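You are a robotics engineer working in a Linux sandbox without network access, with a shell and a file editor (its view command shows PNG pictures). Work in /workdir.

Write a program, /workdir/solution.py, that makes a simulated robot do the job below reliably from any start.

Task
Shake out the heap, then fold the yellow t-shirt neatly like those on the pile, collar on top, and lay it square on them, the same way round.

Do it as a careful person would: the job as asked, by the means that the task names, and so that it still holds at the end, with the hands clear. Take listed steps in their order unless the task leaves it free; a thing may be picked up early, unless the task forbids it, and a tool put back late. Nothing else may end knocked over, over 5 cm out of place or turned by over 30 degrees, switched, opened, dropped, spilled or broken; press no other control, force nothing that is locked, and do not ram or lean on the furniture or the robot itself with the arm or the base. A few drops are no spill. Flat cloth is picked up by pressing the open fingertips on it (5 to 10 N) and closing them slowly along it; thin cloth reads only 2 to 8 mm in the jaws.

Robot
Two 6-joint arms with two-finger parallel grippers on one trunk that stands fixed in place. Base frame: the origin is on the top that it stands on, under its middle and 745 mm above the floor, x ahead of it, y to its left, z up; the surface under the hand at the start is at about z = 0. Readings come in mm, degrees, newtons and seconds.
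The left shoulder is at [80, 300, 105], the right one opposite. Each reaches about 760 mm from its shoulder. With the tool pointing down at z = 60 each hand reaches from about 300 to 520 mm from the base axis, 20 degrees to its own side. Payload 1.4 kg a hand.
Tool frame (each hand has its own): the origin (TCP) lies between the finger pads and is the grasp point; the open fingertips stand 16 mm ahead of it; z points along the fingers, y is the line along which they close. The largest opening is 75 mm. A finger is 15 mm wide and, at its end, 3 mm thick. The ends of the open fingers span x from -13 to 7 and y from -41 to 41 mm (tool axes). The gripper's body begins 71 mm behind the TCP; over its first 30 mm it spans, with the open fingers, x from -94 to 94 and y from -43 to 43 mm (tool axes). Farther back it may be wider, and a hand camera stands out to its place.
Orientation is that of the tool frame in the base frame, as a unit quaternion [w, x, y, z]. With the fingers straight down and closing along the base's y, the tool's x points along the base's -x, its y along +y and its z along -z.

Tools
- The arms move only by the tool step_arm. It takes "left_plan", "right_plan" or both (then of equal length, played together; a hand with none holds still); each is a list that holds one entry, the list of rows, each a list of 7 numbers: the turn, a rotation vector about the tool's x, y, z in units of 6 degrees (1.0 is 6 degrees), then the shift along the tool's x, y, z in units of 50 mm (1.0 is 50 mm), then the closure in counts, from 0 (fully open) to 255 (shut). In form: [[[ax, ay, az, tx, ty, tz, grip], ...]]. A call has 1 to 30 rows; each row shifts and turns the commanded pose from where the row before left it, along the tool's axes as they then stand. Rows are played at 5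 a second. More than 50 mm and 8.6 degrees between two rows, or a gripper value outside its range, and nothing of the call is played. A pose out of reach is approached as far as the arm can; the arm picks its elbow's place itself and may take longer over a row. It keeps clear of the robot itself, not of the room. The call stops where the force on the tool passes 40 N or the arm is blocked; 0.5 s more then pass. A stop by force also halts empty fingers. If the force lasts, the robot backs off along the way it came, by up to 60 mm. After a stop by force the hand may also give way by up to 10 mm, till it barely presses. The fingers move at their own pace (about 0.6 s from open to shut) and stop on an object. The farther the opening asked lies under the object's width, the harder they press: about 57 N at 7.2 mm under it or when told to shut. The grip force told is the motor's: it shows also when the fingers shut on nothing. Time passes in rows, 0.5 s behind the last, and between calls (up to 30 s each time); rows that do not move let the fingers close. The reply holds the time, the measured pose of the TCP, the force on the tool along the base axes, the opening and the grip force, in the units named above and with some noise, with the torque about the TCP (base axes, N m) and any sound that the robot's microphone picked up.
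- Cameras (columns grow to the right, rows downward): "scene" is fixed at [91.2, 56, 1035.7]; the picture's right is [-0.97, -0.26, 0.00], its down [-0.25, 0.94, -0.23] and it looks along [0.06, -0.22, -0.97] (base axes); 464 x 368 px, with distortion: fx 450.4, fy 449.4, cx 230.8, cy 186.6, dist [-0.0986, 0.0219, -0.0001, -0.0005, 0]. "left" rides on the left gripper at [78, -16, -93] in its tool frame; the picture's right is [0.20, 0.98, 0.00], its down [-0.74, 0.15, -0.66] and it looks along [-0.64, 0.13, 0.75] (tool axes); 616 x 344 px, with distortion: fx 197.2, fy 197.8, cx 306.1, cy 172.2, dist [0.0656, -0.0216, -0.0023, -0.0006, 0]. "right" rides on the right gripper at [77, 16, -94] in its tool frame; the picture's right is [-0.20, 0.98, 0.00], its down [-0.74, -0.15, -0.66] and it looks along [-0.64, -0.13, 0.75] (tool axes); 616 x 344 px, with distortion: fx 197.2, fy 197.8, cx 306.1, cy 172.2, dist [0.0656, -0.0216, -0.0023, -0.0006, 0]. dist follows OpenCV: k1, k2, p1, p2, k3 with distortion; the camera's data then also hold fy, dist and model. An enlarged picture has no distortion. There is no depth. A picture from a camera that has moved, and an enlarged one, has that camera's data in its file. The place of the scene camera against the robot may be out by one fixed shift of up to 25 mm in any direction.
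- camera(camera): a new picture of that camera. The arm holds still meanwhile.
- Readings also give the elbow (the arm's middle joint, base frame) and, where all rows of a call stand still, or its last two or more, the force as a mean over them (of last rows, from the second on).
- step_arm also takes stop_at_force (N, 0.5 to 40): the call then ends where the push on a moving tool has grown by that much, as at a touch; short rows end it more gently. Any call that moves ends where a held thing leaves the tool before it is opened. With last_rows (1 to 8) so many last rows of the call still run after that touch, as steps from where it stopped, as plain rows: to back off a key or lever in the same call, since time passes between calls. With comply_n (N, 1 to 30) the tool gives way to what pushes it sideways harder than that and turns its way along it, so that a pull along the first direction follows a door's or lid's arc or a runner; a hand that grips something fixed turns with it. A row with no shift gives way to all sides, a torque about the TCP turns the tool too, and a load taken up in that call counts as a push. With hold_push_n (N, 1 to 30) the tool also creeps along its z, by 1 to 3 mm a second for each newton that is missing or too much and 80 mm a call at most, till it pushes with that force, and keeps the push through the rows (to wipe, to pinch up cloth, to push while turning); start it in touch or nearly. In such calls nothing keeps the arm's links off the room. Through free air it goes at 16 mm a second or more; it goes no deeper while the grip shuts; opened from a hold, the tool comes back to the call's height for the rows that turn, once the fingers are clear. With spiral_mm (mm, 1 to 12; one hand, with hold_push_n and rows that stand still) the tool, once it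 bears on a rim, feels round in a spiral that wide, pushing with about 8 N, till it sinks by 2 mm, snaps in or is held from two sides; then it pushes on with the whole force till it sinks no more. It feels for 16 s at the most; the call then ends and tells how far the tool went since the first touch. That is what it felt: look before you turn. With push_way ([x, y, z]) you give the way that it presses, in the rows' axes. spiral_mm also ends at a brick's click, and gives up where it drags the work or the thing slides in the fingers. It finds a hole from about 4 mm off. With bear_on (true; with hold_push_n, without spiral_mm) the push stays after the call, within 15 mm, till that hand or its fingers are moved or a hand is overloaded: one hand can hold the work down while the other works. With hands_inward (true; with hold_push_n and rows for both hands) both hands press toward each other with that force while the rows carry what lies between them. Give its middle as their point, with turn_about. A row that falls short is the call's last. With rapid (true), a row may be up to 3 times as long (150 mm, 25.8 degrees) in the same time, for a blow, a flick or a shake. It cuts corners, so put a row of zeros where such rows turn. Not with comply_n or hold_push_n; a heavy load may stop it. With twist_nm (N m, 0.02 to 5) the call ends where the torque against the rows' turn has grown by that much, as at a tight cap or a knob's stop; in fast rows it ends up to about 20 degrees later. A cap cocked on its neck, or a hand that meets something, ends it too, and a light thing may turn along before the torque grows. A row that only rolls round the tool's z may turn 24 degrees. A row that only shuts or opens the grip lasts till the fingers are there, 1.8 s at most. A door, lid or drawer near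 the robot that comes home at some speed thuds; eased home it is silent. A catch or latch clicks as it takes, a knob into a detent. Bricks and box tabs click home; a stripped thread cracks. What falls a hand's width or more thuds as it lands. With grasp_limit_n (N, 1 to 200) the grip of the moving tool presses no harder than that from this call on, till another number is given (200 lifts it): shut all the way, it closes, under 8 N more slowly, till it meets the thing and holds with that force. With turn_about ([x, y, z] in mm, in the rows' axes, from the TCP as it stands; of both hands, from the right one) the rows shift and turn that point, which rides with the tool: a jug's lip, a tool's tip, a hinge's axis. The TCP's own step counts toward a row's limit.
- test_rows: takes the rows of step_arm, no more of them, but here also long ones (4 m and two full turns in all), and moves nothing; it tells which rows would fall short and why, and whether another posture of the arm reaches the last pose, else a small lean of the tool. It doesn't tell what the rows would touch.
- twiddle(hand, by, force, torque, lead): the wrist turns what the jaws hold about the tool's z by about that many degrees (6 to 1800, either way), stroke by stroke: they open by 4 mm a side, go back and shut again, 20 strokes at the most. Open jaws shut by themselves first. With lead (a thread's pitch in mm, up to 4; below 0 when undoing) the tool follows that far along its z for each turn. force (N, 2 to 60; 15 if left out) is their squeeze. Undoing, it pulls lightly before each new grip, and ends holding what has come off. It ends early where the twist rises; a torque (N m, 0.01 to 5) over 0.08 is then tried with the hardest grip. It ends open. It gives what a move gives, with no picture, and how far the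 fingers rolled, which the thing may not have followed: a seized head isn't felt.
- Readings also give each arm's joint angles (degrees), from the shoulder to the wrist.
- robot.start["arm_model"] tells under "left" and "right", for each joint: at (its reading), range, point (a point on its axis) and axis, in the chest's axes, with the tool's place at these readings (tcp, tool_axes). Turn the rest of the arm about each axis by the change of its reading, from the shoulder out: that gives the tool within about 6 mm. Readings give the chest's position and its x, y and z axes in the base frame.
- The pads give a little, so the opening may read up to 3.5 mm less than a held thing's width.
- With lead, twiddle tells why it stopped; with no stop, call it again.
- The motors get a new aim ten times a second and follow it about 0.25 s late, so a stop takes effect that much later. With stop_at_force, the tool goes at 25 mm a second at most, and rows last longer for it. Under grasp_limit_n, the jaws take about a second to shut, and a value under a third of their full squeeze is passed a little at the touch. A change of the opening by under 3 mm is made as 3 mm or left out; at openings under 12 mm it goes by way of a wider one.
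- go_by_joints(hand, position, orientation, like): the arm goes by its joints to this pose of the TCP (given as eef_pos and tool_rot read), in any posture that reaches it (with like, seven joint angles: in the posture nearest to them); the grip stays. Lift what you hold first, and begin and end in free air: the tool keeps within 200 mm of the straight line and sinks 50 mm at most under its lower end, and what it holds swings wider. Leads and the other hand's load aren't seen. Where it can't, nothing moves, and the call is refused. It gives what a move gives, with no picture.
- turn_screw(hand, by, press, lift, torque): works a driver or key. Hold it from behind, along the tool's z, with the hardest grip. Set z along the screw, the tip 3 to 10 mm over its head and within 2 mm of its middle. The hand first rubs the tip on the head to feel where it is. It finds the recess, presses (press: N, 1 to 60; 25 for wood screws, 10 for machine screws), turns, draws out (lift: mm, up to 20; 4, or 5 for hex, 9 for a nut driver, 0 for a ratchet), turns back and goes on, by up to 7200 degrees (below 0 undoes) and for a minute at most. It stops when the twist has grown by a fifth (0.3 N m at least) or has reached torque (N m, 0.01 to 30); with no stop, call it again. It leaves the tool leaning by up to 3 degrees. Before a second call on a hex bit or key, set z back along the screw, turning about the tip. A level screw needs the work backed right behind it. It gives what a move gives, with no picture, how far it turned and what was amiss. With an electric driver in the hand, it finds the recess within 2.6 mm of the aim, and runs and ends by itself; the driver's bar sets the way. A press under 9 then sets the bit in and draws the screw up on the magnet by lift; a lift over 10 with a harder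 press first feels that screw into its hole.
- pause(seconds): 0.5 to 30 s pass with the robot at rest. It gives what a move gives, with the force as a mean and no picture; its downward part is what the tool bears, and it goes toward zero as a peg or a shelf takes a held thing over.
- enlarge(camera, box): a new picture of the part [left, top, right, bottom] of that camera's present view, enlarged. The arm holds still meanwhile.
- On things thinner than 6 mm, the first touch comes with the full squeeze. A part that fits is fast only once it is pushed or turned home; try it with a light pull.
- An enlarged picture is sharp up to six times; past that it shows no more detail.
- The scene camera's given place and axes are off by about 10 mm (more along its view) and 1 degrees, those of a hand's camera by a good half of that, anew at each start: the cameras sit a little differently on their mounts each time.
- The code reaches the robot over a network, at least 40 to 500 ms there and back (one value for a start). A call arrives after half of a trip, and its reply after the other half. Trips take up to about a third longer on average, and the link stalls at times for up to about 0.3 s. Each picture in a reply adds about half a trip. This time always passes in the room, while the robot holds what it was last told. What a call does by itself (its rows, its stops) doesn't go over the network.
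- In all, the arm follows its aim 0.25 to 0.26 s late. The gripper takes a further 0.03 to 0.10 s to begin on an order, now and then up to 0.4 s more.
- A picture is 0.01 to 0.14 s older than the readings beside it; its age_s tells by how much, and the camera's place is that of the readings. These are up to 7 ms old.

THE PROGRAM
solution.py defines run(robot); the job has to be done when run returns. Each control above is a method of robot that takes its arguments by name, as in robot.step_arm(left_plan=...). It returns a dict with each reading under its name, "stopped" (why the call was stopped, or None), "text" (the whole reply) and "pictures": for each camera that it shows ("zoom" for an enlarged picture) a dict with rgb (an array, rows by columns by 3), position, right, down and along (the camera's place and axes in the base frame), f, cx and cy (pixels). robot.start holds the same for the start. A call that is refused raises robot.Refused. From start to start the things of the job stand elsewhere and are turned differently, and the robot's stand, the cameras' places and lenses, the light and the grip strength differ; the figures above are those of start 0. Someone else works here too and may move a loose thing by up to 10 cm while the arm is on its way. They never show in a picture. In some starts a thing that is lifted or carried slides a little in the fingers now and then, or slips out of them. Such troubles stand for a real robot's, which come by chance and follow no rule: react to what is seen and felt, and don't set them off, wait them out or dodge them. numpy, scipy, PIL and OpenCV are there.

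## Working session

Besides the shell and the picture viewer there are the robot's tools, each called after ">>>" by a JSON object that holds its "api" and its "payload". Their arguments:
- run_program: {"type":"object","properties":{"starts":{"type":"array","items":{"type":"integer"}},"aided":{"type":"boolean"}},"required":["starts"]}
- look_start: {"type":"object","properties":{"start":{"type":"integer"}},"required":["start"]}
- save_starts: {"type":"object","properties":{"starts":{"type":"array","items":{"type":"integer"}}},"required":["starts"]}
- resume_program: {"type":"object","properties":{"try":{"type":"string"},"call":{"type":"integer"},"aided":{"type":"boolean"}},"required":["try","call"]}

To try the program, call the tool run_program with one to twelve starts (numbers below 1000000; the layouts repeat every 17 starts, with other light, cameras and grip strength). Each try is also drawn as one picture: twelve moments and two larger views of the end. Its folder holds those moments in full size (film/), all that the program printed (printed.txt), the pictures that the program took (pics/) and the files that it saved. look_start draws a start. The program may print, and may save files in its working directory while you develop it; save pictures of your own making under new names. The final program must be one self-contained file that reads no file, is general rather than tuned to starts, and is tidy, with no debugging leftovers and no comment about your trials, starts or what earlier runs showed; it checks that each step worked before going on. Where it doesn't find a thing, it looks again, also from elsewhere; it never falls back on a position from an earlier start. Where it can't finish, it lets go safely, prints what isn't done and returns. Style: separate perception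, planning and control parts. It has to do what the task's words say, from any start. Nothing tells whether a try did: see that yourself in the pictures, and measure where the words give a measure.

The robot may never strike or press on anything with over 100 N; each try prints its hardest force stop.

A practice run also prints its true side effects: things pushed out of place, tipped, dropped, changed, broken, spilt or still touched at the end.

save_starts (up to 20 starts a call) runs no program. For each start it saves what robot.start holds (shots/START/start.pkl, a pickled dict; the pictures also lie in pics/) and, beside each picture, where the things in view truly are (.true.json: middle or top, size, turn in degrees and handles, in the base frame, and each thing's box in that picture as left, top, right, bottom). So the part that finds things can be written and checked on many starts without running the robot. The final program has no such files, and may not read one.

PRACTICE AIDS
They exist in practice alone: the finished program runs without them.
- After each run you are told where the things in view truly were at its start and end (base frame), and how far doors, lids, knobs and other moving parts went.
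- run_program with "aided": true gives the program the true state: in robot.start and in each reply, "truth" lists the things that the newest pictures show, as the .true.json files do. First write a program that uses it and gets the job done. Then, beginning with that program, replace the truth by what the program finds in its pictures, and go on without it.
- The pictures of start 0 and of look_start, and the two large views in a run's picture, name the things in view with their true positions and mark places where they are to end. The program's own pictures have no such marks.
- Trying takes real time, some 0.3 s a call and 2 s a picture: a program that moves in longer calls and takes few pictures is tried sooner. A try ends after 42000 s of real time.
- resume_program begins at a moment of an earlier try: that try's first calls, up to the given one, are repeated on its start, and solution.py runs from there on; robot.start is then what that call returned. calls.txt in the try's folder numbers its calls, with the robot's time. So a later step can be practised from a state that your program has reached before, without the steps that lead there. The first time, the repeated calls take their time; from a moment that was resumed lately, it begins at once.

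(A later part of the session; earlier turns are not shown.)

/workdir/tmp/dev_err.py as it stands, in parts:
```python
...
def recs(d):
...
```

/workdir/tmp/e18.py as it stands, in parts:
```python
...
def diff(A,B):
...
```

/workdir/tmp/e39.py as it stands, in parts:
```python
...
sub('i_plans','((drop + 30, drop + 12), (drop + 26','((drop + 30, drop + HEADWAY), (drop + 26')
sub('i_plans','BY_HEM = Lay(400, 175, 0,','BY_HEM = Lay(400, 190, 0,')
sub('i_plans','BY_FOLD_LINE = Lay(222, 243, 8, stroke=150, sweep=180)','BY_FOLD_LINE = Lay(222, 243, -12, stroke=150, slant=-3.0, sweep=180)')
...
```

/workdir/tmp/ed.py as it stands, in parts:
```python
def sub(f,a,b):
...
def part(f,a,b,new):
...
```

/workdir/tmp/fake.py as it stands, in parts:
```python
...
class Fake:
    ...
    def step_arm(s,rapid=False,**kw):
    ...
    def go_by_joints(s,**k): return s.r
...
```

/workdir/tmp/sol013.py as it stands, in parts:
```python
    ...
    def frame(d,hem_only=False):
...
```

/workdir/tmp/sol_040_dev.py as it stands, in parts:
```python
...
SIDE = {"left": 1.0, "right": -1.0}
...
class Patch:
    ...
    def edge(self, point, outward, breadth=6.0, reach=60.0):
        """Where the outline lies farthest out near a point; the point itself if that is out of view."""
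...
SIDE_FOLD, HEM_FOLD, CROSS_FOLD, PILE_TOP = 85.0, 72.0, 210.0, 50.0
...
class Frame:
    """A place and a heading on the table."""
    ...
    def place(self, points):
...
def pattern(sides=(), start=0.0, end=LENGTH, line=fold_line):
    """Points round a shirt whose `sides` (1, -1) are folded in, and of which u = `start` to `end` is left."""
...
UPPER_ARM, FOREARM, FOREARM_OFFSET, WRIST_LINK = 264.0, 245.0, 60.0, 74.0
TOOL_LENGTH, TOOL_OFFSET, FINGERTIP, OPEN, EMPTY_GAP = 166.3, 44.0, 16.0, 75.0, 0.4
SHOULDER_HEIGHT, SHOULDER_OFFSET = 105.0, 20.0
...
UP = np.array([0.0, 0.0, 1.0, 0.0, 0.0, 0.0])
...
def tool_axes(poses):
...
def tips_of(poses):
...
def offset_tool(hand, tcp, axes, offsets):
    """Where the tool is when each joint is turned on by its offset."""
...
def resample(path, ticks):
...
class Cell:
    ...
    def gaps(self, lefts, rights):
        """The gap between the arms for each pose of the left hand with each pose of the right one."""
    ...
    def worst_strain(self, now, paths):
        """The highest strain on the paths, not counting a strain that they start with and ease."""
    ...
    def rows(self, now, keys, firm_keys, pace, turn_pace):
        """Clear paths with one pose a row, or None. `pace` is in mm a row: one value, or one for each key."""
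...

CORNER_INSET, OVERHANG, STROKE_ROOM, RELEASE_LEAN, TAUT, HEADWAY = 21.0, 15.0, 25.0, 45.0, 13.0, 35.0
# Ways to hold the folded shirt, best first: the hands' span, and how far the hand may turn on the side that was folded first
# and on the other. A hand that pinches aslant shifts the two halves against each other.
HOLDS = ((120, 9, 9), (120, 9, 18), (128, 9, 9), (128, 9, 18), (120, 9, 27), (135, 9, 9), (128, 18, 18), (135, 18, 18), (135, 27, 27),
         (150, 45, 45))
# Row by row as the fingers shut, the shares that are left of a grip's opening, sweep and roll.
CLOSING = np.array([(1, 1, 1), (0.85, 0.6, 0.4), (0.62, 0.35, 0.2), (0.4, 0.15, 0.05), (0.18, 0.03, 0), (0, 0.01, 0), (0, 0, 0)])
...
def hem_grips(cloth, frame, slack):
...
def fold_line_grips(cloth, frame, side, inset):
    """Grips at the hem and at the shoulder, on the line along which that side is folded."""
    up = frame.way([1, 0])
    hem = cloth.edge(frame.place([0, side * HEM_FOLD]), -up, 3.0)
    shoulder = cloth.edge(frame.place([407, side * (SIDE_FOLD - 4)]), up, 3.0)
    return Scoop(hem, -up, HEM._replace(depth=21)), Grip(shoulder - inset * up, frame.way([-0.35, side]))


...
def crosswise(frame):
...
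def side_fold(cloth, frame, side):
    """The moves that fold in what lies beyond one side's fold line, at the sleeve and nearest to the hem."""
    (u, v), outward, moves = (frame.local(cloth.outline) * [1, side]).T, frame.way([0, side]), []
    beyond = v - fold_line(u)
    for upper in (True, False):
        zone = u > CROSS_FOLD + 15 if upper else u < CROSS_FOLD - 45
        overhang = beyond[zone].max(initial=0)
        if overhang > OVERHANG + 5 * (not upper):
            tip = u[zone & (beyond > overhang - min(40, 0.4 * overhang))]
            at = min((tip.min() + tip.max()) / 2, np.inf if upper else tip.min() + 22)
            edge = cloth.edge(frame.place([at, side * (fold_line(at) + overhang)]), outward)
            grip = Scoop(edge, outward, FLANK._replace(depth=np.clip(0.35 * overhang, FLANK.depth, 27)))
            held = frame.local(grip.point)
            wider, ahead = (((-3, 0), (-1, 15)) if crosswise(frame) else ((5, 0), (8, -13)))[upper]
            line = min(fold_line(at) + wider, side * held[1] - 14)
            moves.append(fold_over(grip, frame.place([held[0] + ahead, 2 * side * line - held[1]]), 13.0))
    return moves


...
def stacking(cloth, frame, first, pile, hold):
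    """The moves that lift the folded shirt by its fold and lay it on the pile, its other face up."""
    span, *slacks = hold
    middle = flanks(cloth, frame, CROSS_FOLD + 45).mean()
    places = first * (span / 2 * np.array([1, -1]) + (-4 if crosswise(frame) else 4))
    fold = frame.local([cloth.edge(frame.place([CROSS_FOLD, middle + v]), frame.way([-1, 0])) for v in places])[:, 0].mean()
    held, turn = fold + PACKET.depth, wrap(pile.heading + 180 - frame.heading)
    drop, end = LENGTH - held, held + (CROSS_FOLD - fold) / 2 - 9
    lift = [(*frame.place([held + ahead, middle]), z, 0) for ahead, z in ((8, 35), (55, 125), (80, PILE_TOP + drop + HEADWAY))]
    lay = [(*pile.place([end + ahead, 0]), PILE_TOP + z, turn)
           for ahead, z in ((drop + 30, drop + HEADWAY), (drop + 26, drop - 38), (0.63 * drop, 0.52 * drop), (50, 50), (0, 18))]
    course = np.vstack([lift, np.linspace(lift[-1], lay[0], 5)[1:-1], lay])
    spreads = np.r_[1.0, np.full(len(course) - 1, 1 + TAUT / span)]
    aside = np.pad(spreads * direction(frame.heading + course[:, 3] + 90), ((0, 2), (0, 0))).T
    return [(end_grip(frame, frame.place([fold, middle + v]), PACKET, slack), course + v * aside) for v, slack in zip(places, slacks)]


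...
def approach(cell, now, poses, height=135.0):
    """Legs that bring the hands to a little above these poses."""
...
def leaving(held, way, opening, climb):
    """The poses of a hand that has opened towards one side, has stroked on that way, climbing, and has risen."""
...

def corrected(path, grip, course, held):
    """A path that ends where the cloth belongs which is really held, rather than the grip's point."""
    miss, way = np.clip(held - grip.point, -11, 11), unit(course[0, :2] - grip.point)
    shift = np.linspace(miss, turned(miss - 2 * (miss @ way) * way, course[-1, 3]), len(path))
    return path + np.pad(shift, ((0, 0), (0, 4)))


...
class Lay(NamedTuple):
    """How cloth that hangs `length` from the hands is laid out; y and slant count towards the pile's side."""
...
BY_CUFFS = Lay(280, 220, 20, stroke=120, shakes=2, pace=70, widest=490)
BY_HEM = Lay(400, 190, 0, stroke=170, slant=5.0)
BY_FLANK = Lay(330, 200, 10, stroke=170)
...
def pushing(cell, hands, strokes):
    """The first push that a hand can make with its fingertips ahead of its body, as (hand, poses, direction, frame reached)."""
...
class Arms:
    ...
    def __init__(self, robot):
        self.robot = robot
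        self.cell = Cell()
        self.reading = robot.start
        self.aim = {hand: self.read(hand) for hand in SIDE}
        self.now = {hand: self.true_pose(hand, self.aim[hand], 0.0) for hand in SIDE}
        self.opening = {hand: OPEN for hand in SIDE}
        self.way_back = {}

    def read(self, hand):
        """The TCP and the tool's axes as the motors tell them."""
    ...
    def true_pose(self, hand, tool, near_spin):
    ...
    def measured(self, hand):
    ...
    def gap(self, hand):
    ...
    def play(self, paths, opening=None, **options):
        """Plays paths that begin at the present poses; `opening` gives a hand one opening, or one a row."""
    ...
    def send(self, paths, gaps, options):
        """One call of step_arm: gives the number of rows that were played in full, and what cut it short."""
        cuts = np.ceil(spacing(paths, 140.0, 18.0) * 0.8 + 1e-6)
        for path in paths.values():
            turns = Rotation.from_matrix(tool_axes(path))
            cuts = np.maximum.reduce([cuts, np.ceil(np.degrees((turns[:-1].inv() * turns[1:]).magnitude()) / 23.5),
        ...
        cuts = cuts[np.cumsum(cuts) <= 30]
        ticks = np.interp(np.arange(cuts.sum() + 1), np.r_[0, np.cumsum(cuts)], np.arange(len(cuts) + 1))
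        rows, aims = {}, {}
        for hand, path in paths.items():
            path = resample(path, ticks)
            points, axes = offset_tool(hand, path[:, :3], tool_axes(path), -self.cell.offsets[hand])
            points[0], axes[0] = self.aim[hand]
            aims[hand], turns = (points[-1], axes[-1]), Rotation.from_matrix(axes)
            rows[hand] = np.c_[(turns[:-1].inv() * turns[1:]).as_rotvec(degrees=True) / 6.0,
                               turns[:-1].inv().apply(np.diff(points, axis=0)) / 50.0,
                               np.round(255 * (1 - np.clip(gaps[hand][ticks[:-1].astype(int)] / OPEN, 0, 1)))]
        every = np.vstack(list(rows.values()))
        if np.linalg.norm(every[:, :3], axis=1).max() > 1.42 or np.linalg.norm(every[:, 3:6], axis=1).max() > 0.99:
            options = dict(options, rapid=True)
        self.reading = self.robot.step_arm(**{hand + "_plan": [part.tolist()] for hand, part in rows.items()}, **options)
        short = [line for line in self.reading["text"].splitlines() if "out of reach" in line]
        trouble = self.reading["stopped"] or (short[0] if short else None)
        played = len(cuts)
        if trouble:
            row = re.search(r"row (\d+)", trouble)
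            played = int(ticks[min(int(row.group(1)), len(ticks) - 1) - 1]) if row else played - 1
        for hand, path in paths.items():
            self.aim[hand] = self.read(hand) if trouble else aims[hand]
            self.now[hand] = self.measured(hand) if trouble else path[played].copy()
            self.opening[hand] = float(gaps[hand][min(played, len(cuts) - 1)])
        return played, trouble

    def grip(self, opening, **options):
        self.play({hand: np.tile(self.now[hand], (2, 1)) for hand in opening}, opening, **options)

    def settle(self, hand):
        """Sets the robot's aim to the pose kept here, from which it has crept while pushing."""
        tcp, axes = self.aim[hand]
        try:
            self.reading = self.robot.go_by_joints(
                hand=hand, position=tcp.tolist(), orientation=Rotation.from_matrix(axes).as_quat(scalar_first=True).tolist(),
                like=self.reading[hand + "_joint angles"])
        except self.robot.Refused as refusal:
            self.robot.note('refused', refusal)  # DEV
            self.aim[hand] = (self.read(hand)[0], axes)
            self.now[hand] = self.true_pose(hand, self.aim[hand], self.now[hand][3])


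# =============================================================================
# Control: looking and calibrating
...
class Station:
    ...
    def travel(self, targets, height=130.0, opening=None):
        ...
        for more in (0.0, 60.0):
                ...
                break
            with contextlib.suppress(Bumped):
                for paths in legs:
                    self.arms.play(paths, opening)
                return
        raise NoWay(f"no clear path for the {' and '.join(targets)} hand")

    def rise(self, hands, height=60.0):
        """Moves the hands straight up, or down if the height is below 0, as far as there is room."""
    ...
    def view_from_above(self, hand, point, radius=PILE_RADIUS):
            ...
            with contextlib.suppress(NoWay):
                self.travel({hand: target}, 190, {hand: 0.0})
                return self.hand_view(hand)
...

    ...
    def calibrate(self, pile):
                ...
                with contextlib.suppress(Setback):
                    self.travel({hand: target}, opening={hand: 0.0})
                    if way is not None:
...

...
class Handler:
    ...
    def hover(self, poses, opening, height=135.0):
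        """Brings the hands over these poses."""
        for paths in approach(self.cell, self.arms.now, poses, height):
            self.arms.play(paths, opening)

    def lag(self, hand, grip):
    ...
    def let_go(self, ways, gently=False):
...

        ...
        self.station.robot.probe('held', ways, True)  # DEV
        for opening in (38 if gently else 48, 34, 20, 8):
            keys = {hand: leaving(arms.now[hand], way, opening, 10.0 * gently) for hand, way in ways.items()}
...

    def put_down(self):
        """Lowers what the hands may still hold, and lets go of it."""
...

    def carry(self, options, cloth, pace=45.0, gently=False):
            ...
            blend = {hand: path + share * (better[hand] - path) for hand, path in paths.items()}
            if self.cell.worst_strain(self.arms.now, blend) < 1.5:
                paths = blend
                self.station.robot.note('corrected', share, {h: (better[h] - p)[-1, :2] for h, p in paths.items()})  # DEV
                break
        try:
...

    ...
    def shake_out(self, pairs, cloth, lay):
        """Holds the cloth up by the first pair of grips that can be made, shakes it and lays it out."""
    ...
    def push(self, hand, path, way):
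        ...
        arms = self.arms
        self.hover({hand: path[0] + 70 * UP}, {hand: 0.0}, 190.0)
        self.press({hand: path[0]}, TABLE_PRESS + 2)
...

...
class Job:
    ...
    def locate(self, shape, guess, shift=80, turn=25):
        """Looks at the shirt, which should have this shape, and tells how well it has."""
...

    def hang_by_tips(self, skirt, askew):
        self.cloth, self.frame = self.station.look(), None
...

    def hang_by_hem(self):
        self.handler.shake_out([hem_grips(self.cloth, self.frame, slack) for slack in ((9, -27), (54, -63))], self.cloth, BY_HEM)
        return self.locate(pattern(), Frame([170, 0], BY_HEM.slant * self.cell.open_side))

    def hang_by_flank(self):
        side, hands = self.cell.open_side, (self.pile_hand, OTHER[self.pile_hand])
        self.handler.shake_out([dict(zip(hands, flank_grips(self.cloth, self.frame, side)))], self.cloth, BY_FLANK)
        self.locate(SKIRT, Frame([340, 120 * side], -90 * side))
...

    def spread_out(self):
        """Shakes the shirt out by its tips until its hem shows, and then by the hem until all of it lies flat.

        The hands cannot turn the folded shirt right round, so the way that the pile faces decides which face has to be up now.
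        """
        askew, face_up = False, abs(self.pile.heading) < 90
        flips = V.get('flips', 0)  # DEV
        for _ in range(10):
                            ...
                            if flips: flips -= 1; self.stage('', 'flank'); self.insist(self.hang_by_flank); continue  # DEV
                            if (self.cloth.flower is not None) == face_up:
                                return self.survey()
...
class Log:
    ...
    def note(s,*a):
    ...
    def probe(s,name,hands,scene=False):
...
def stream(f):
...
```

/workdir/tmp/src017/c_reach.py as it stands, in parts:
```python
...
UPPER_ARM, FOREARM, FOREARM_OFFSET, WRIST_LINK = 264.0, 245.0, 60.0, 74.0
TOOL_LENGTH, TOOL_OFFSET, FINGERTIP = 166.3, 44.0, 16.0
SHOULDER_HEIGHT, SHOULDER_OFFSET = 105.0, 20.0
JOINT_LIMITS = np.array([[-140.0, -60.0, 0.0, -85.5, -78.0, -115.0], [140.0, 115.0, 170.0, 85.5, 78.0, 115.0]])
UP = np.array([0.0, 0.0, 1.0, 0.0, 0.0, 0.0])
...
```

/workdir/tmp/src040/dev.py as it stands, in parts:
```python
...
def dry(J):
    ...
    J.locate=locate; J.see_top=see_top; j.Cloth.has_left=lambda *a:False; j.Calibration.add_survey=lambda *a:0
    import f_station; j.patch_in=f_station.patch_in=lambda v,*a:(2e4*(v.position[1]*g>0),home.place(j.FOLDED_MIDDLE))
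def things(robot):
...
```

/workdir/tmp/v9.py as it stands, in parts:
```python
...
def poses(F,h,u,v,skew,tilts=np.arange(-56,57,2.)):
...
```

```bash
cd /workdir/tmp; cat ed.py; cat > e50.py <<'EOF'
from ed import *
# T1 grips
sub('i_plans',"21.0, 15.0, 25.0, 45.0, 13.0, 35.0","21.0, 15.0, 25.0, 45.0, 23.0, 35.0")
part('i_plans',"HOLDS = (","# Row by row",'''HOLDS = ((128, 9, 9), (128, 9, 18), (135, 9, 9), (120, 9, 9), (120, 9, 18), (135, 9, 18), (128, 9, 27), (128, 18, 18), (135, 18, 18),
         (135, 27, 27), (150, 45, 45))
''')
sub('i_plans',"+ (-4 if crosswise(frame) else 4))","+ (2 if crosswise(frame) else -2))")
# narrower hem
sub('i_plans',"hem = cloth.edge(frame.place([0, side * HEM_FOLD]), -up, 3.0)","hem = cloth.edge(frame.place([0, side * (HEM_FOLD - 7)]), -up, 3.0)")
sub('i_plans',"(((-3, 0), (-1, 15)) if crosswise(frame) else ((5, 0), (8, -13)))","(((-7, 0), (-4, 15)) if crosswise(frame) else ((0, 0), (6, -13)))")
# hem lay
sub('i_plans',"BY_HEM = Lay(400, 190,","BY_HEM = Lay(400, 175,")
part('j_job',"    def hang_by_hem(self):","    def hang_by_flank",'''    def hang_by_hem(self):
        """A shirt that is to be folded where it lands is drawn as near as can be, so that its collar stays on the table."""
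        lay = BY_HEM._replace(x=BY_HEM.x + 15 * self.turns_over())
        self.handler.shake_out([hem_grips(self.cloth, self.frame, slack) for slack in ((9, -27), (54, -63))], self.cloth, lay)
        return self.locate(pattern(), Frame([lay.x - 20, 0], lay.slant * self.cell.open_side))

''')
part('j_job',"    def spread_out(self):","        flips = V",'''    def spread_out(self):
        """Shakes the shirt out by its tips until its hem shows, and then by the hem until all of it lies flat."""
        askew = False
''')
sub('j_job',"(self.cloth.flower is not None) == face_up:","(self.cloth.flower is not None) == self.turns_over():")
sub('j_job',"    def hang_by_tips(self",'''    def turns_over(self):
        """Whether the shirt has to be spread face up: the hands cannot turn it right round later, to face like the pile."""
        return abs(self.pile.heading) < 90

    def hang_by_tips(self''')
# release
sub('i_plans',"def corrected(path",'''def releasing(cell, now, ways, gently):
    """How far each hand opens, the paths on which they do, and the paths of the stroke and the rise, if there is room for them."""
    choices = itertools.product((38 if gently else 48, 34, 20, 8), repeat=len(ways))
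    for choice in sorted(choices, key=lambda choice: -sum(choice) - min(choice)):
        openings = dict(zip(ways, choice))
        keys = {hand: leaving(now[hand], way, openings[hand], 10.0 * gently) for hand, way in ways.items()}
        opened = {hand: np.linspace(now[hand], poses[0], 4) for hand, poses in keys.items()}
        paths = cell.worst_strain(now, opened) < 1.3 and cell.rows(
            {**now, **{hand: poses[0] for hand, poses in keys.items()}}, {hand: poses[1:] for hand, poses in keys.items()}, (), 22.0, 20.0)
        if paths:
            return openings, opened, {hand: kept_up(path, max(openings[hand], 30)) for hand, path in paths.items()}
    return openings, opened, None


def kept_up(path, opening):
    """The path, raised where leaning would bring one of the open fingertips lower than they start."""
    lowest = tips_of(path)[:, 2] - opening / 2 * abs(tool_axes(path)[:, 2, 1])
    return path + np.maximum(lowest[0] - lowest, 0)[:, None] * UP


def corrected(path''')
part('h_moves',"        for opening in (38 if gently","    def put_down",'''        openings, opened, paths = releasing(self.cell, arms.now, ways, gently)
        widths = {hand: max(opening, 30) + arms.gap(hand) for hand, opening in openings.items()}
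        with contextlib.suppress(Bumped):
            arms.play(opened, {hand: width * np.array([0.45, 0.77, 1.0]) for hand, width in widths.items()})
            self.station.robot.note('opened', list(openings.values()), slipped)  # DEV
            self.station.robot.probe('opened', ways)  # DEV
            if paths:
                return arms.play(paths)
        arms.grip(widths)
        self.station.rise(ways)

''')
sub('h_moves',"worst_strain(self.arms.now, blend) < 1.5:\n                paths = blend\n                self.station.robot.note('corrected', share, {h: (better[h] - p)[-1, :2] for h, p in paths.items()})  # DEV\n",
 "worst_strain(self.arms.now, blend) < 1.2:\n                self.station.robot.note('corrected', share, {h: (better[h] - p)[-1, :2] for h, p in paths.items()})  # DEV\n                paths = blend\n")
# shut on nothing
sub('c_reach',"FINGERTIP, OPEN, EMPTY_GAP = 166.3, 44.0, 16.0, 75.0, 0.4","FINGERTIP = 166.3, 44.0, 16.0\n# Openings: fingers that are SHUT are not meant to hold anything, those at 0 are.\nOPEN, SHUT, EMPTY_GAP = 75.0, -1.0, 0.4")
sub('h_moves',"{hand: 0.0}, 190.0)","{hand: SHUT}, 190.0)")
sub('f_station',"190, {hand: 0.0})","190, {hand: SHUT})")
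sub('f_station',"opening={hand: 0.0})","opening={hand: SHUT})")
# keeping in step with the robot's aim
part('e_arms',"        rows, aims = {}, {}","    def grip(self",'''        rows, aims = {}, {}
        for hand, path in paths.items():
            path = resample(path, ticks)
            points, axes = offset_tool(hand, path[:, :3], tool_axes(path), -self.cell.offsets[hand])
            points[0], axes[0] = self.aim[hand]
            aims[hand], turns = list(zip(points, axes)), Rotation.from_matrix(axes)
            rows[hand] = np.c_[(turns[:-1].inv() * turns[1:]).as_rotvec(degrees=True) / 6.0,
                               turns[:-1].inv().apply(np.diff(points, axis=0)) / 50.0,
                               np.round(255 * (1 - np.clip(gaps[hand][ticks[:-1].astype(int)] / OPEN, 0, 1)))]
        every = np.vstack(list(rows.values()))
        if np.linalg.norm(every[:, :3], axis=1).max() > 1.42 or np.linalg.norm(every[:, 3:6], axis=1).max() > 0.99:
            options = dict(options, rapid=True)
        self.reading = self.robot.step_arm(**{hand + "_plan": [part.tolist()] for hand, part in rows.items()}, **options)
        short = "; ".join(line for line in self.reading["text"].splitlines() if "out of reach" in line)
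        trouble = self.reading["stopped"] or short
        row = re.search(r"row (\\d+)", trouble)
        last = min(int(row.group(1)), len(ticks) - 1) if row else len(ticks) - 1
        played = int(ticks[last - bool(trouble)])
        for hand, path in paths.items():
            astray = self.reading["stopped"] or hand + " hand" in short
            self.aim[hand] = self.read(hand) if astray else aims[hand][last]
            self.now[hand] = self.measured(hand) if astray else resample(path, [ticks[last]])[0]
            self.opening[hand] = float(gaps[hand][min(played, len(cuts) - 1)])
        return played, trouble

    def follow(self, legs, opening):
        """Plays paths through free air, and puts right an aim that the robot and this program no longer agree on."""
        for paths in legs:
            self.play(paths, opening)
        for hand in set().union(*legs):
            (tcp, axes), (aimed, aimed_axes) = self.read(hand), self.aim[hand]
            if np.linalg.norm(tcp - aimed) > 12 or Rotation.from_matrix(axes.T @ aimed_axes).magnitude() > np.radians(5):
                self.robot.note('astray', hand, tcp - aimed)  # DEV
                self.settle(hand)

''')
sub('e_arms','''"""Sets the robot's aim to the pose kept here, from which it has crept while pushing."""''','''"""Sets the robot's aim to the pose kept here, from which it creeps while pushing or after a row that fell short."""''')
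sub('h_moves','''        for paths in approach(self.cell, self.arms.now, poses, height):
            self.arms.play(paths, opening)
''','''        self.arms.follow(approach(self.cell, self.arms.now, poses, height), opening)
''')
sub('f_station','''                for paths in legs:
                    self.arms.play(paths, opening)
                return
''','''                return self.arms.follow(legs, opening)
''')
EOF
python e50.py
cat > x4.py <<'EOF'
# how far the readings lie from the integrated aim at the end of free moves (to set the threshold)
from lm import *
from scipy.spatial.transform import Rotation as Ro
def rd(r,h): return np.array(r[h+'_eef_pos']),Ro.from_quat(r[h+'_tool_rot'],scalar_first=True)
def go(p,R,rows):
    for a in rows: p=p+R.apply(np.array(a[3:6])*50); R=R*Ro.from_rotvec(np.array(a[:3])*6,degrees=True)
    return p,R
E=[]
for d in sorted(glob.glob('/workdir/runs/040_start*')):
    aim={}; e=[]
    for n,name,kw,r in stream(d+'/recs.pkl'):
        if name=='go_by_joints': aim[kw['hand']]=(np.array(kw['position']),Ro.from_quat(kw['orientation'],scalar_first=True))
        if name!='step_arm': continue
        for h in SIDE:
            if h+'_plan' not in kw: continue
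            if h not in aim or r['stopped'] or 'out of reach' in r['text'] or 'hold_push_n' in kw: aim[h]=rd(r,h); continue
            aim[h]=go(*aim[h],kw[h+'_plan'][0]); p,R=rd(r,h)
            if p[2]>60 and (r[h+'_finger_gap']>20 or r[h+'_finger_gap']<.3) and len(kw[h+'_plan'][0])>3: e.append((np.linalg.norm(p-aim[h][0]),np.degrees((R.inv()*aim[h][1]).magnitude()),n))
    e=np.array(e); print(d[14:],len(e),np.percentile(e[:,0],[50,90,97,100]),np.percentile(e[:,1],[50,90,97,100]),e[e[:,0]>9][:,2])
EOF
python x4.py
```

```text
def sub(f,a,b):
    f='/workdir/src/'+f+'.py'; s=open(f).read(); assert s.count(a)==1,(f,a,s.count(a)); open(f,'w').write(s.replace(a,b))
def part(f,a,b,new):
    f='/workdir/src/'+f+'.py'; s=open(f).read(); i=s.index(a); j=s.index(b,i) if b else len(s); open(f,'w').write(s[:i]+new+s[j:])
040_start187 100 [ 7.4 18.5 73.5 75.5] [ 2.   2.6 13.2 13.4] [ 59.  60.  66.  80.  84.  85.  87.  89.  91.  93. 109. 119. 119. 120. 130. 134. 138. 140. 143. 145. 149. 151. 153. 162. 180. 186. 186. 202. 208. 218. 224. 224. 243. 249. 256. 258. 291. 291. 295.
 297. 297. 302. 313. 349.]
040_start188 22 [3.2 5.8 7.6 7.7] [0.8 1.4 1.5 1.5] []
040_start189 113 [ 2.8  6.3 10.4 13.7] [0.8 1.5 1.9 5.6] [257. 268. 280. 362. 384.]
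040_start190 111 [ 4.   6.7 10.8 13.5] [0.8 1.2 1.8 7. ] [141. 242. 259. 261. 335.]
040_start191 99 [ 3.4  6.4  7.5 15.5] [0.8 1.4 1.7 4.9] [134. 269. 312.]
040_start192 103 [ 4.4  8.8 13.4 15.8] [0.9 2.  2.2 2.6] [ 68.  69. 100. 128. 129. 154. 158. 160. 162. 262.]
040_start193 104 [ 7.1 13.4 16.4 16.7] [2.  2.4 2.6 2.7] [ 32.  48.  54.  60.  62.  64.  70.  77.  89.  92. 109. 109. 110. 118. 119. 123. 125. 127. 131. 134. 136. 138. 140. 142. 146. 148. 156. 157. 176. 184. 185. 185. 204. 212. 230. 236. 254. 258. 267.
 269. 301. 302. 307.]
040_start194 101 [ 3.1  5.   6.2 14.2] [0.6 1.  1.5 4.5] [241. 298.]
040_start196 92 [ 4.8  7.9  9.2 15.8] [0.9 1.3 1.4 3.3] [ 71. 127. 146. 237. 275.]
040_start197 111 [ 3.9 10.6 12.9 17. ] [0.9 2.1 2.4 3.6] [ 66.  74.  80.  82.  84.  86. 132. 136. 140. 144. 168. 193. 218. 236. 237. 243. 327. 426.]
040_start199 98 [ 4.5  9.3 13.7 15.6] [1.  2.  2.2 6.4] [ 69. 100. 108. 127. 128. 150. 156. 160. 193. 213. 252. 295.]
040_start203 97 [ 5.7 10.9 15.2 17.4] [0.9 2.3 2.6 8.9] [ 73.  77.  84. 117. 124. 128. 132. 134. 139. 141. 159. 227. 229. 237. 275. 351.]
```

```bash
cd /workdir/tmp; cat > x5.py <<'EOF'
# per segment between resets: residual before/after fitting one rigid transform
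from lm import *
from scipy.spatial.transform import Rotation as Ro
def rd(r,h): return np.array(r[h+'_eef_pos']),Ro.from_quat(r[h+'_tool_rot'],scalar_first=True)
def go(p,R,rows):
    for a in rows: p=p+R.apply(np.array(a[3:6])*50); R=R*Ro.from_rotvec(np.array(a[:3])*6,degrees=True)
    return p,R
for d in sorted(glob.glob(f'/workdir/runs/{sys.argv[1]}_start*')):
    aim={}; seg={h:[] for h in SIDE}; segs=[]; kind={}
    def close(h,k):
        if len(seg[h])>=int(sys.argv[2]): segs.append((h,kind.get(h),seg[h]))
        seg[h]=[]; kind[h]=k
    for n,name,kw,r in stream(d+'/recs.pkl'):
        if name=='go_by_joints': close(kw['hand'],'joints%d'%n); aim[kw['hand']]=(np.array(kw['position']),Ro.from_quat(kw['orientation'],scalar_first=True))
        if name!='step_arm': continue
        for h in SIDE:
            if h+'_plan' not in kw: continue
            if h not in aim or r['stopped'] or 'out of reach' in r['text'] or 'hold_push_n' in kw: close(h,'stop%d'%n); aim[h]=rd(r,h); continue
            aim[h]=go(*aim[h],kw[h+'_plan'][0]); p,R=rd(r,h)
            if p[2]>50 and (r[h+'_finger_gap']>20 or r[h+'_finger_gap']<.3) and len(kw[h+'_plan'][0])>2: seg[h].append((aim[h][0],p,(R*aim[h][1].inv()).as_rotvec(degrees=True)))
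    for h in SIDE: close(h,None)
    for h,k,s in segs:
        a,p,w=(np.array(x) for x in zip(*s)); D=Ro.from_rotvec(w.mean(0),degrees=True); res=p-D.apply(a); res-=res.mean(0)
        print(d[14:],h[0],k,len(s),'mean',(p-a).mean(0),'rms %.1f -> %.1f'%(np.sqrt(((p-a)**2).sum(1).mean()),np.sqrt((res**2).sum(1).mean())),'turn',w.mean(0),'sd',w.std(0))
EOF
python x5.py 040 12; echo; python x5.py 040 3 | grep joints | head -20
```

```text
040_start187 r stop56 39 mean [ 6.5 -0.9 -0.3] rms 10.9 -> 1.5 turn [-0.2 -0.4 -2.1] sd [0.2 0.3 0.2]
040_start187 l stop56 39 mean [-5.4 -5.1  1. ] rms 10.3 -> 1.8 turn [-0.2  0.6  1.9] sd [0.3 0.3 0.3]
040_start189 r stop37 55 mean [-1.1  1.  -1.3] rms 4.1 -> 2.5 turn [-0.7 -0.5  0.2] sd [0.3 0.3 0.2]
040_start189 l stop20 45 mean [ 0.2 -1.   0.1] rms 3.2 -> 2.6 turn [ 0.2 -0.8 -0.1] sd [0.4 0.3 0.3]
040_start190 l stop17 51 mean [ 1.1  4.6 -0.3] rms 6.3 -> 3.2 turn [ 0.4  0.7 -0. ] sd [0.4 0.3 0.2]
040_start190 r stop38 42 mean [1.1 0.3 0.6] rms 3.7 -> 3.1 turn [-0.4 -0.  -0.4] sd [0.3 0.4 0.3]
040_start190 l joints260 13 mean [-1.7 -0.3  0.7] rms 4.5 -> 4.1 turn [-0.   0.  -0.1] sd [0.3 0.3 0.3]
040_start191 l stop57 24 mean [ 2.9 -1.8  2.5] rms 5.6 -> 2.6 turn [-0.3 -0.3  1. ] sd [0.4 0.3 0.4]
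040_start191 r stop57 23 mean [-1.9  2.2  0.5] rms 4.4 -> 2.3 turn [ 0.3  0.1 -0.7] sd [0.3 0.3 0.3]
040_start191 l stop169 15 mean [ 0.9  0.4 -0.3] rms 2.9 -> 2.4 turn [ 0.  -0.5 -0.1] sd [0.2 0.3 0.2]
040_start191 r stop169 21 mean [-1.2 -1.1  2.4] rms 3.9 -> 2.3 turn [-0.6  0.5 -0. ] sd [0.3 0.2 0.3]
040_start192 l stop65 24 mean [-4.7 -0.2  3.2] rms 7.1 -> 2.4 turn [-0.2  0.4  0.9] sd [0.3 0.3 0.3]
040_start192 r stop65 24 mean [6.  0.3 1. ] rms 8.8 -> 2.2 turn [-0.  -0.4 -1.9] sd [0.3 0.4 0.3]
040_start192 r stop171 20 mean [0.6 0.3 1.4] rms 3.1 -> 2.2 turn [ 0.5  0.2 -0.2] sd [0.2 0.2 0.3]
040_start192 l stop171 24 mean [ 0.2 -0.9  1.9] rms 3.6 -> 2.9 turn [-0.  -0.2 -0. ] sd [0.2 0.4 0.2]
040_start193 l stop44 38 mean [ 5.4 -4.1  1.9] rms 11.5 -> 3.3 turn [-0.2 -0.1  2.3] sd [0.3 0.3 0.2]
040_start193 r stop44 51 mean [-4.6  6.3 -0.1] rms 10.5 -> 3.3 turn [ 1.  -0.1 -1.7] sd [0.3 0.3 0.2]
040_start194 l stop19 42 mean [ 0.2 -0.6 -1.1] rms 3.2 -> 2.7 turn [ 0.2 -0.1  0.3] sd [0.3 0.4 0.3]
040_start194 r stop28 51 mean [1.6 0.7 0.7] rms 3.3 -> 2.0 turn [0.3 0.1 0.4] sd [0.3 0.3 0.2]
040_start196 l stop57 36 mean [4.7 0.2 0.6] rms 6.1 -> 3.6 turn [ 0.2 -0.7  0.6] sd [0.2 0.2 0.3]
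040_start196 r stop57 41 mean [-0.9  4.8 -0. ] rms 6.9 -> 3.0 turn [ 0.4  0.  -0.8] sd [0.3 0.3 0.3]
040_start197 l stop62 31 mean [ 8.5 -2.4  0.9] rms 10.5 -> 2.6 turn [ 0.1 -0.8  1.6] sd [0.3 0.4 0.3]
040_start197 r stop62 33 mean [-4.6  2.6  1.4] rms 6.7 -> 2.4 turn [ 0.1  0.6 -0.8] sd [0.2 0.3 0.2]
040_start197 l stop253 13 mean [-0.1 -0.1  0.5] rms 2.3 -> 2.5 turn [ 0.1 -0.1 -0.1] sd [0.3 0.3 0.2]
040_start197 r stop253 17 mean [1.3 0.2 0.3] rms 2.3 -> 1.8 turn [ 0.1 -0.2  0.2] sd [0.2 0.2 0.2]
040_start199 r stop65 42 mean [ 5.7 -0.5 -0.4] rms 9.2 -> 2.3 turn [-0.3 -0.2 -1.8] sd [0.3 0.3 0.3]
040_start199 l stop65 47 mean [-3.3 -0.5  1.5] rms 5.4 -> 2.2 turn [-0.2  0.1  0.9] sd [0.3 0.3 0.3]
040_start203 l stop49 34 mean [ 4.5 -3.6  0.7] rms 10.2 -> 3.6 turn [-0.1 -0.6  1.9] sd [0.3 0.2 0.3]
040_start203 r stop49 40 mean [-2.5  2.4  3.9] rms 6.9 -> 3.3 turn [ 0.5 -0.1 -0.7] sd [0.3 0.3 0.2]
040_start203 l joints238 14 mean [-0.1 -0.9  0.5] rms 3.2 -> 2.9 turn [-0.  0. -0.] sd [0.2 0.2 0.3]

040_start187 r joints312 3 mean [-0.5  0.5  0. ] rms 1.3 -> 1.2 turn [-0.1 -0.3  0.2] sd [0.2 0.2 0.3]
040_start189 r joints258 3 mean [ 1.3 -1.5  1.6] rms 3.8 -> 2.7 turn [-0.2 -0.1 -0.2] sd [0.  0.2 0.4]
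040_start189 r joints269 3 mean [-2.3 -0.4  1.1] rms 3.1 -> 1.5 turn [-0.2 -0.1 -0.2] sd [0.2 0.3 0.2]
040_start189 r joints281 9 mean [-0.6 -0.4 -0.3] rms 1.9 -> 1.9 turn [ 0.2 -0.1 -0. ] sd [0.3 0.2 0.4]
040_start190 l joints248 3 mean [0.7 0.5 3.1] rms 4.1 -> 2.6 turn [0.3 0.1 0.1] sd [0.1 0.  0.2]
040_start190 l joints260 13 mean [-1.7 -0.3  0.7] rms 4.5 -> 4.1 turn [-0.   0.  -0.1] sd [0.3 0.3 0.3]
040_start191 l joints270 10 mean [-0.6 -0.7  1.3] rms 2.9 -> 2.5 turn [-0.1  0.1 -0.1] sd [0.2 0.2 0.3]
040_start191 l joints372 3 mean [-2.   1.6 -0.1] rms 3.6 -> 1.5 turn [ 0.6  0.1 -0.1] sd [0.  0.2 0.6]
040_start192 r joints253 3 mean [1.  0.7 0.7] rms 2.5 -> 1.6 turn [ 0.2 -0.2  0.1] sd [0.2 0.1 0. ]
040_start192 r joints263 9 mean [-1.   1.   0.4] rms 2.9 -> 2.4 turn [ 0.1  0.1 -0. ] sd [0.2 0.2 0.4]
040_start193 l joints268 11 mean [ 0.  -0.3  1.2] rms 3.6 -> 3.6 turn [-0.1 -0.1 -0.1] sd [0.2 0.2 0.2]
040_start194 l joints242 10 mean [-0.4 -1.   0.7] rms 3.1 -> 2.8 turn [-0.1 -0.   0. ] sd [0.2 0.3 0.2]
040_start196 l joints238 11 mean [-1.5 -0.1 -0.9] rms 3.6 -> 3.3 turn [-0.1 -0.1 -0. ] sd [0.3 0.2 0.3]
040_start196 r joints288 3 mean [-0.5  2.5  2. ] rms 4.0 -> 2.2 turn [ 0.2 -0.4 -0.2] sd [0.1 0.4 0.1]
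040_start197 l joints328 11 mean [-0.1  0.8  0.3] rms 2.2 -> 1.9 turn [-0.2 -0.1 -0.1] sd [0.3 0.2 0.2]
040_start197 r joints371 3 mean [0.  0.9 1.7] rms 2.3 -> 1.1 turn [ 0.2 -0.4 -0.2] sd [0.1 0.1 0.1]
040_start199 r joints253 9 mean [-1.   0.8  0.1] rms 2.7 -> 2.4 turn [ 0.  -0.1 -0. ] sd [0.2 0.3 0.3]
040_start203 l joints238 14 mean [-0.1 -0.9  0.5] rms 3.2 -> 2.9 turn [-0.  0. -0.] sd [0.2 0.2 0.3]
040_start203 r joints302 3 mean [-0.3  0.3  1.8] rms 3.0 -> 2.5 turn [ 0.  -0.5  0. ] sd [0.2 0.2 0.1]
```

```bash
cd /workdir/tmp; cat > e51.py <<'EOF'
from ed import *
part('e_arms',"    def follow(self","    def grip(self",'''    def follow(self, legs, opening):
        """Plays paths through free air, where an aim that is only roughly known can be put right."""
        for paths in legs:
            self.play(paths, opening)
        for hand in sorted(self.adrift.intersection(set().union(*legs))):
            self.settle(hand)

''')
sub('e_arms',"        self.way_back = {}\n","        self.way_back, self.adrift = {}, set(SIDE)\n")
sub('e_arms','''            astray = self.reading["stopped"] or hand + " hand" in short
            self.aim[hand] = self.read(hand) if astray else aims[hand][last]
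            self.now[hand] = self.measured(hand) if astray else resample(path, [ticks[last]])[0]
''','''            if self.reading["stopped"] or hand + " hand" in short:
                self.aim[hand], self.now[hand] = self.read(hand), self.measured(hand)
                self.adrift.add(hand)
            else:
                self.aim[hand], self.now[hand] = aims[hand][last], resample(path, [ticks[last]])[0]
''')
part('e_arms',"    def settle(self",None,'''    def settle(self, hand):
        """Sets the robot's aim to the one kept here. Rows are relative, so the two part at a stop and while the hand pushes."""
        tcp, axes = self.aim[hand]
        try:
            self.reading = self.robot.go_by_joints(
                hand=hand, position=tcp.tolist(), orientation=Rotation.from_matrix(axes).as_quat(scalar_first=True).tolist(),
                like=self.reading[hand + "_joint angles"])
            self.adrift.discard(hand)
        except self.robot.Refused as refusal:
            self.robot.note('refused', refusal)  # DEV
            self.aim[hand] = (self.read(hand)[0], axes)
            self.now[hand] = self.true_pose(hand, self.aim[hand], self.now[hand][3])
            self.adrift.add(hand)
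''')
EOF
python e51.py; grep -h "refused\|go_by_joints" ../runs/040_start*/log.txt | sed 's/position=.*like=\[[^]]*\]//' | awk '{$1="";$3="";$4="";print}' | sort | uniq -c | sort -rn | head; cat build.py devbuild.py dry.sh; sed -n 1,200p fake.py | head -90
```

```text
     33  go_by_joints   hand=left
     26  go_by_joints   hand=right
# build.py [out] -> one tidy file
import re,sys
order='a_head b_sight g_shirt c_reach d_calib i_plans e_arms f_station h_moves j_job'.split()
parts=[]
for m in order:
    L=[l for l in open(f'/workdir/src/{m}.py').read().split('\n') if not l.endswith('# DEV') and not re.match(r'from [a-z]_\w+ import \*',l)]
    parts.append('\n'.join(L).strip('\n'))
s='\n\n\n'.join(parts)+'\n'
assert 'V[' not in s and 'DEV' not in s and '.note(' not in s
compile(s,'solution','exec'); open(sys.argv[1] if len(sys.argv)>1 else '/workdir/tmp/built.py','w').write(s); print(s.count('\n'),'lines; longest',max(map(len,s.split('\n'))))
# devbuild.py 'V-dict source' : self-contained dev solution.py
import re,sys
order='a_head b_sight g_shirt c_reach d_calib i_plans e_arms f_station h_moves j_job'.split()
s='\n\n\n'.join('\n'.join(l for l in open(f'/workdir/src/{m}.py').read().split('\n') if not re.match(r'from [a-z]_\w+ import \*',l)).strip('\n') for m in order)
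s=s.replace('def run(robot):','def run_job(robot):')
d=open('/workdir/src/dev.py').read()
d=d[:d.index('def dry(J):')]+'def dry(J): pass\n'+d[d.index('def things(robot):'):]
d=d.replace('import b_sight\n','b_sight=ME\n').replace('import cv2,j_job as j\n','j=ME\n')
s+="\n\nME=type('M',(),{'__getattr__':lambda s,n:globals()[n]})()\n"+d+"\ndef run(robot):\n    V.clear(); n=start_no(); V.update("+sys.argv[1]+")\n    guarded(run_job)(robot)\n"
compile(s,'solution','exec'); open('/workdir/solution.py','w').write(s); print(s.count('\n'),'lines')
cd /workdir; a=("$@"); n=$(( (${#a[@]}+1)/2 )); (python tmp/fake.py ${a[@]:0:n} > tmp/o1.txt 2>&1 & python tmp/fake.py ${a[@]:n} > tmp/o2.txt 2>&1; wait); cat tmp/o1.txt tmp/o2.txt | cut -c1-330
for s in "$@"; do grep -v "lies folded\|^ *$" tmp/f_start$s/out.txt | sed "s/^/$s /" | cut -c1-200; done
import sys,os,pickle,json,time,importlib.util,numpy as np
from scipy.spatial.transform import Rotation
class Fake:
    class Refused(Exception): pass
    def __init__(s,n):
        n=n if os.path.exists(f'/workdir/shots/{n}') else n%17
        s.start=pickle.load(open(f'/workdir/shots/{n}/start.pkl','rb')); s.start['truth']=json.load(open(f'/workdir/shots/{n}/pics/000_scene.true.json'))['things']; s.r=dict(s.start); s.r['text']=''
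    def step_arm(s,rapid=False,**kw):
        s.r=dict(s.r); s.r['pictures']={}; s.r['stopped']=None
        for h in ('left','right'):
            if h+'_plan' not in kw: continue
            p=np.array(s.r[h+'_eef_pos']);R=Rotation.from_quat(s.r[h+'_tool_rot'],scalar_first=True); rows=np.array(kw[h+'_plan'][0]); assert len(rows)<=30
            for w in rows:
                assert np.linalg.norm(w[:3])*6<=8.6*(3 if rapid else 1) and np.linalg.norm(w[3:6])<=(3 if rapid else 1),w
                p=p+R.apply(w[3:6]*50);R=R*Rotation.from_rotvec(w[:3]*6,degrees=True)
            if 'stop_at_force' in kw and (p+R.apply([0,0,16]))[2]<0: p[2]-=(p+R.apply([0,0,16]))[2]-1; s.r['stopped']='stopped in row 3'
            s.r[h+'_eef_pos']=p.tolist();s.r[h+'_tool_rot']=R.as_quat(scalar_first=True).tolist();s.r[h+'_finger_gap']=max(5,round(75*(1-w[6]/255),1))
            s.r[h+'_contact_force']=[0,0,max(0,3*(-(p+R.apply([0,0,16]))[2]))]
        s.r['time_s']=round(s.r['time_s']+0.6+0.2*len(rows),1); return s.r
    def go_by_joints(s,**k): return s.r
    def pause(s,seconds): return s.r
    def camera(s,camera): return dict(text='',stopped=None,truth=s.start['truth'],pictures={camera:s.start['pictures'][camera]})
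    def enlarge(s,camera,box): return dict(text='',stopped=None,truth=s.start['truth'],pictures={'zoom':s.start['pictures'][camera]})
if __name__=='__main__':
    sp=importlib.util.spec_from_file_location('sol','/workdir/solution.py');m=importlib.util.module_from_spec(sp);sp.loader.exec_module(m)
    for n in map(int,sys.argv[1:]):
        d=f'/workdir/tmp/f_start{n}';os.system('rm -rf '+d);os.makedirs(d,exist_ok=True);os.chdir(d);f=Fake(n);t=time.time()
        so=sys.stdout;sys.stdout=open('out.txt','w');m.run(f);sys.stdout=so
        L=open('log.txt').read(); print(n,'sim',f.r['time_s'],'cpu',round(time.time()-t,1),[l.strip()[:110] for l in L.strip().split('\n') if 'solution.py' in l or 'Error' in l or 'etback' in l])
```

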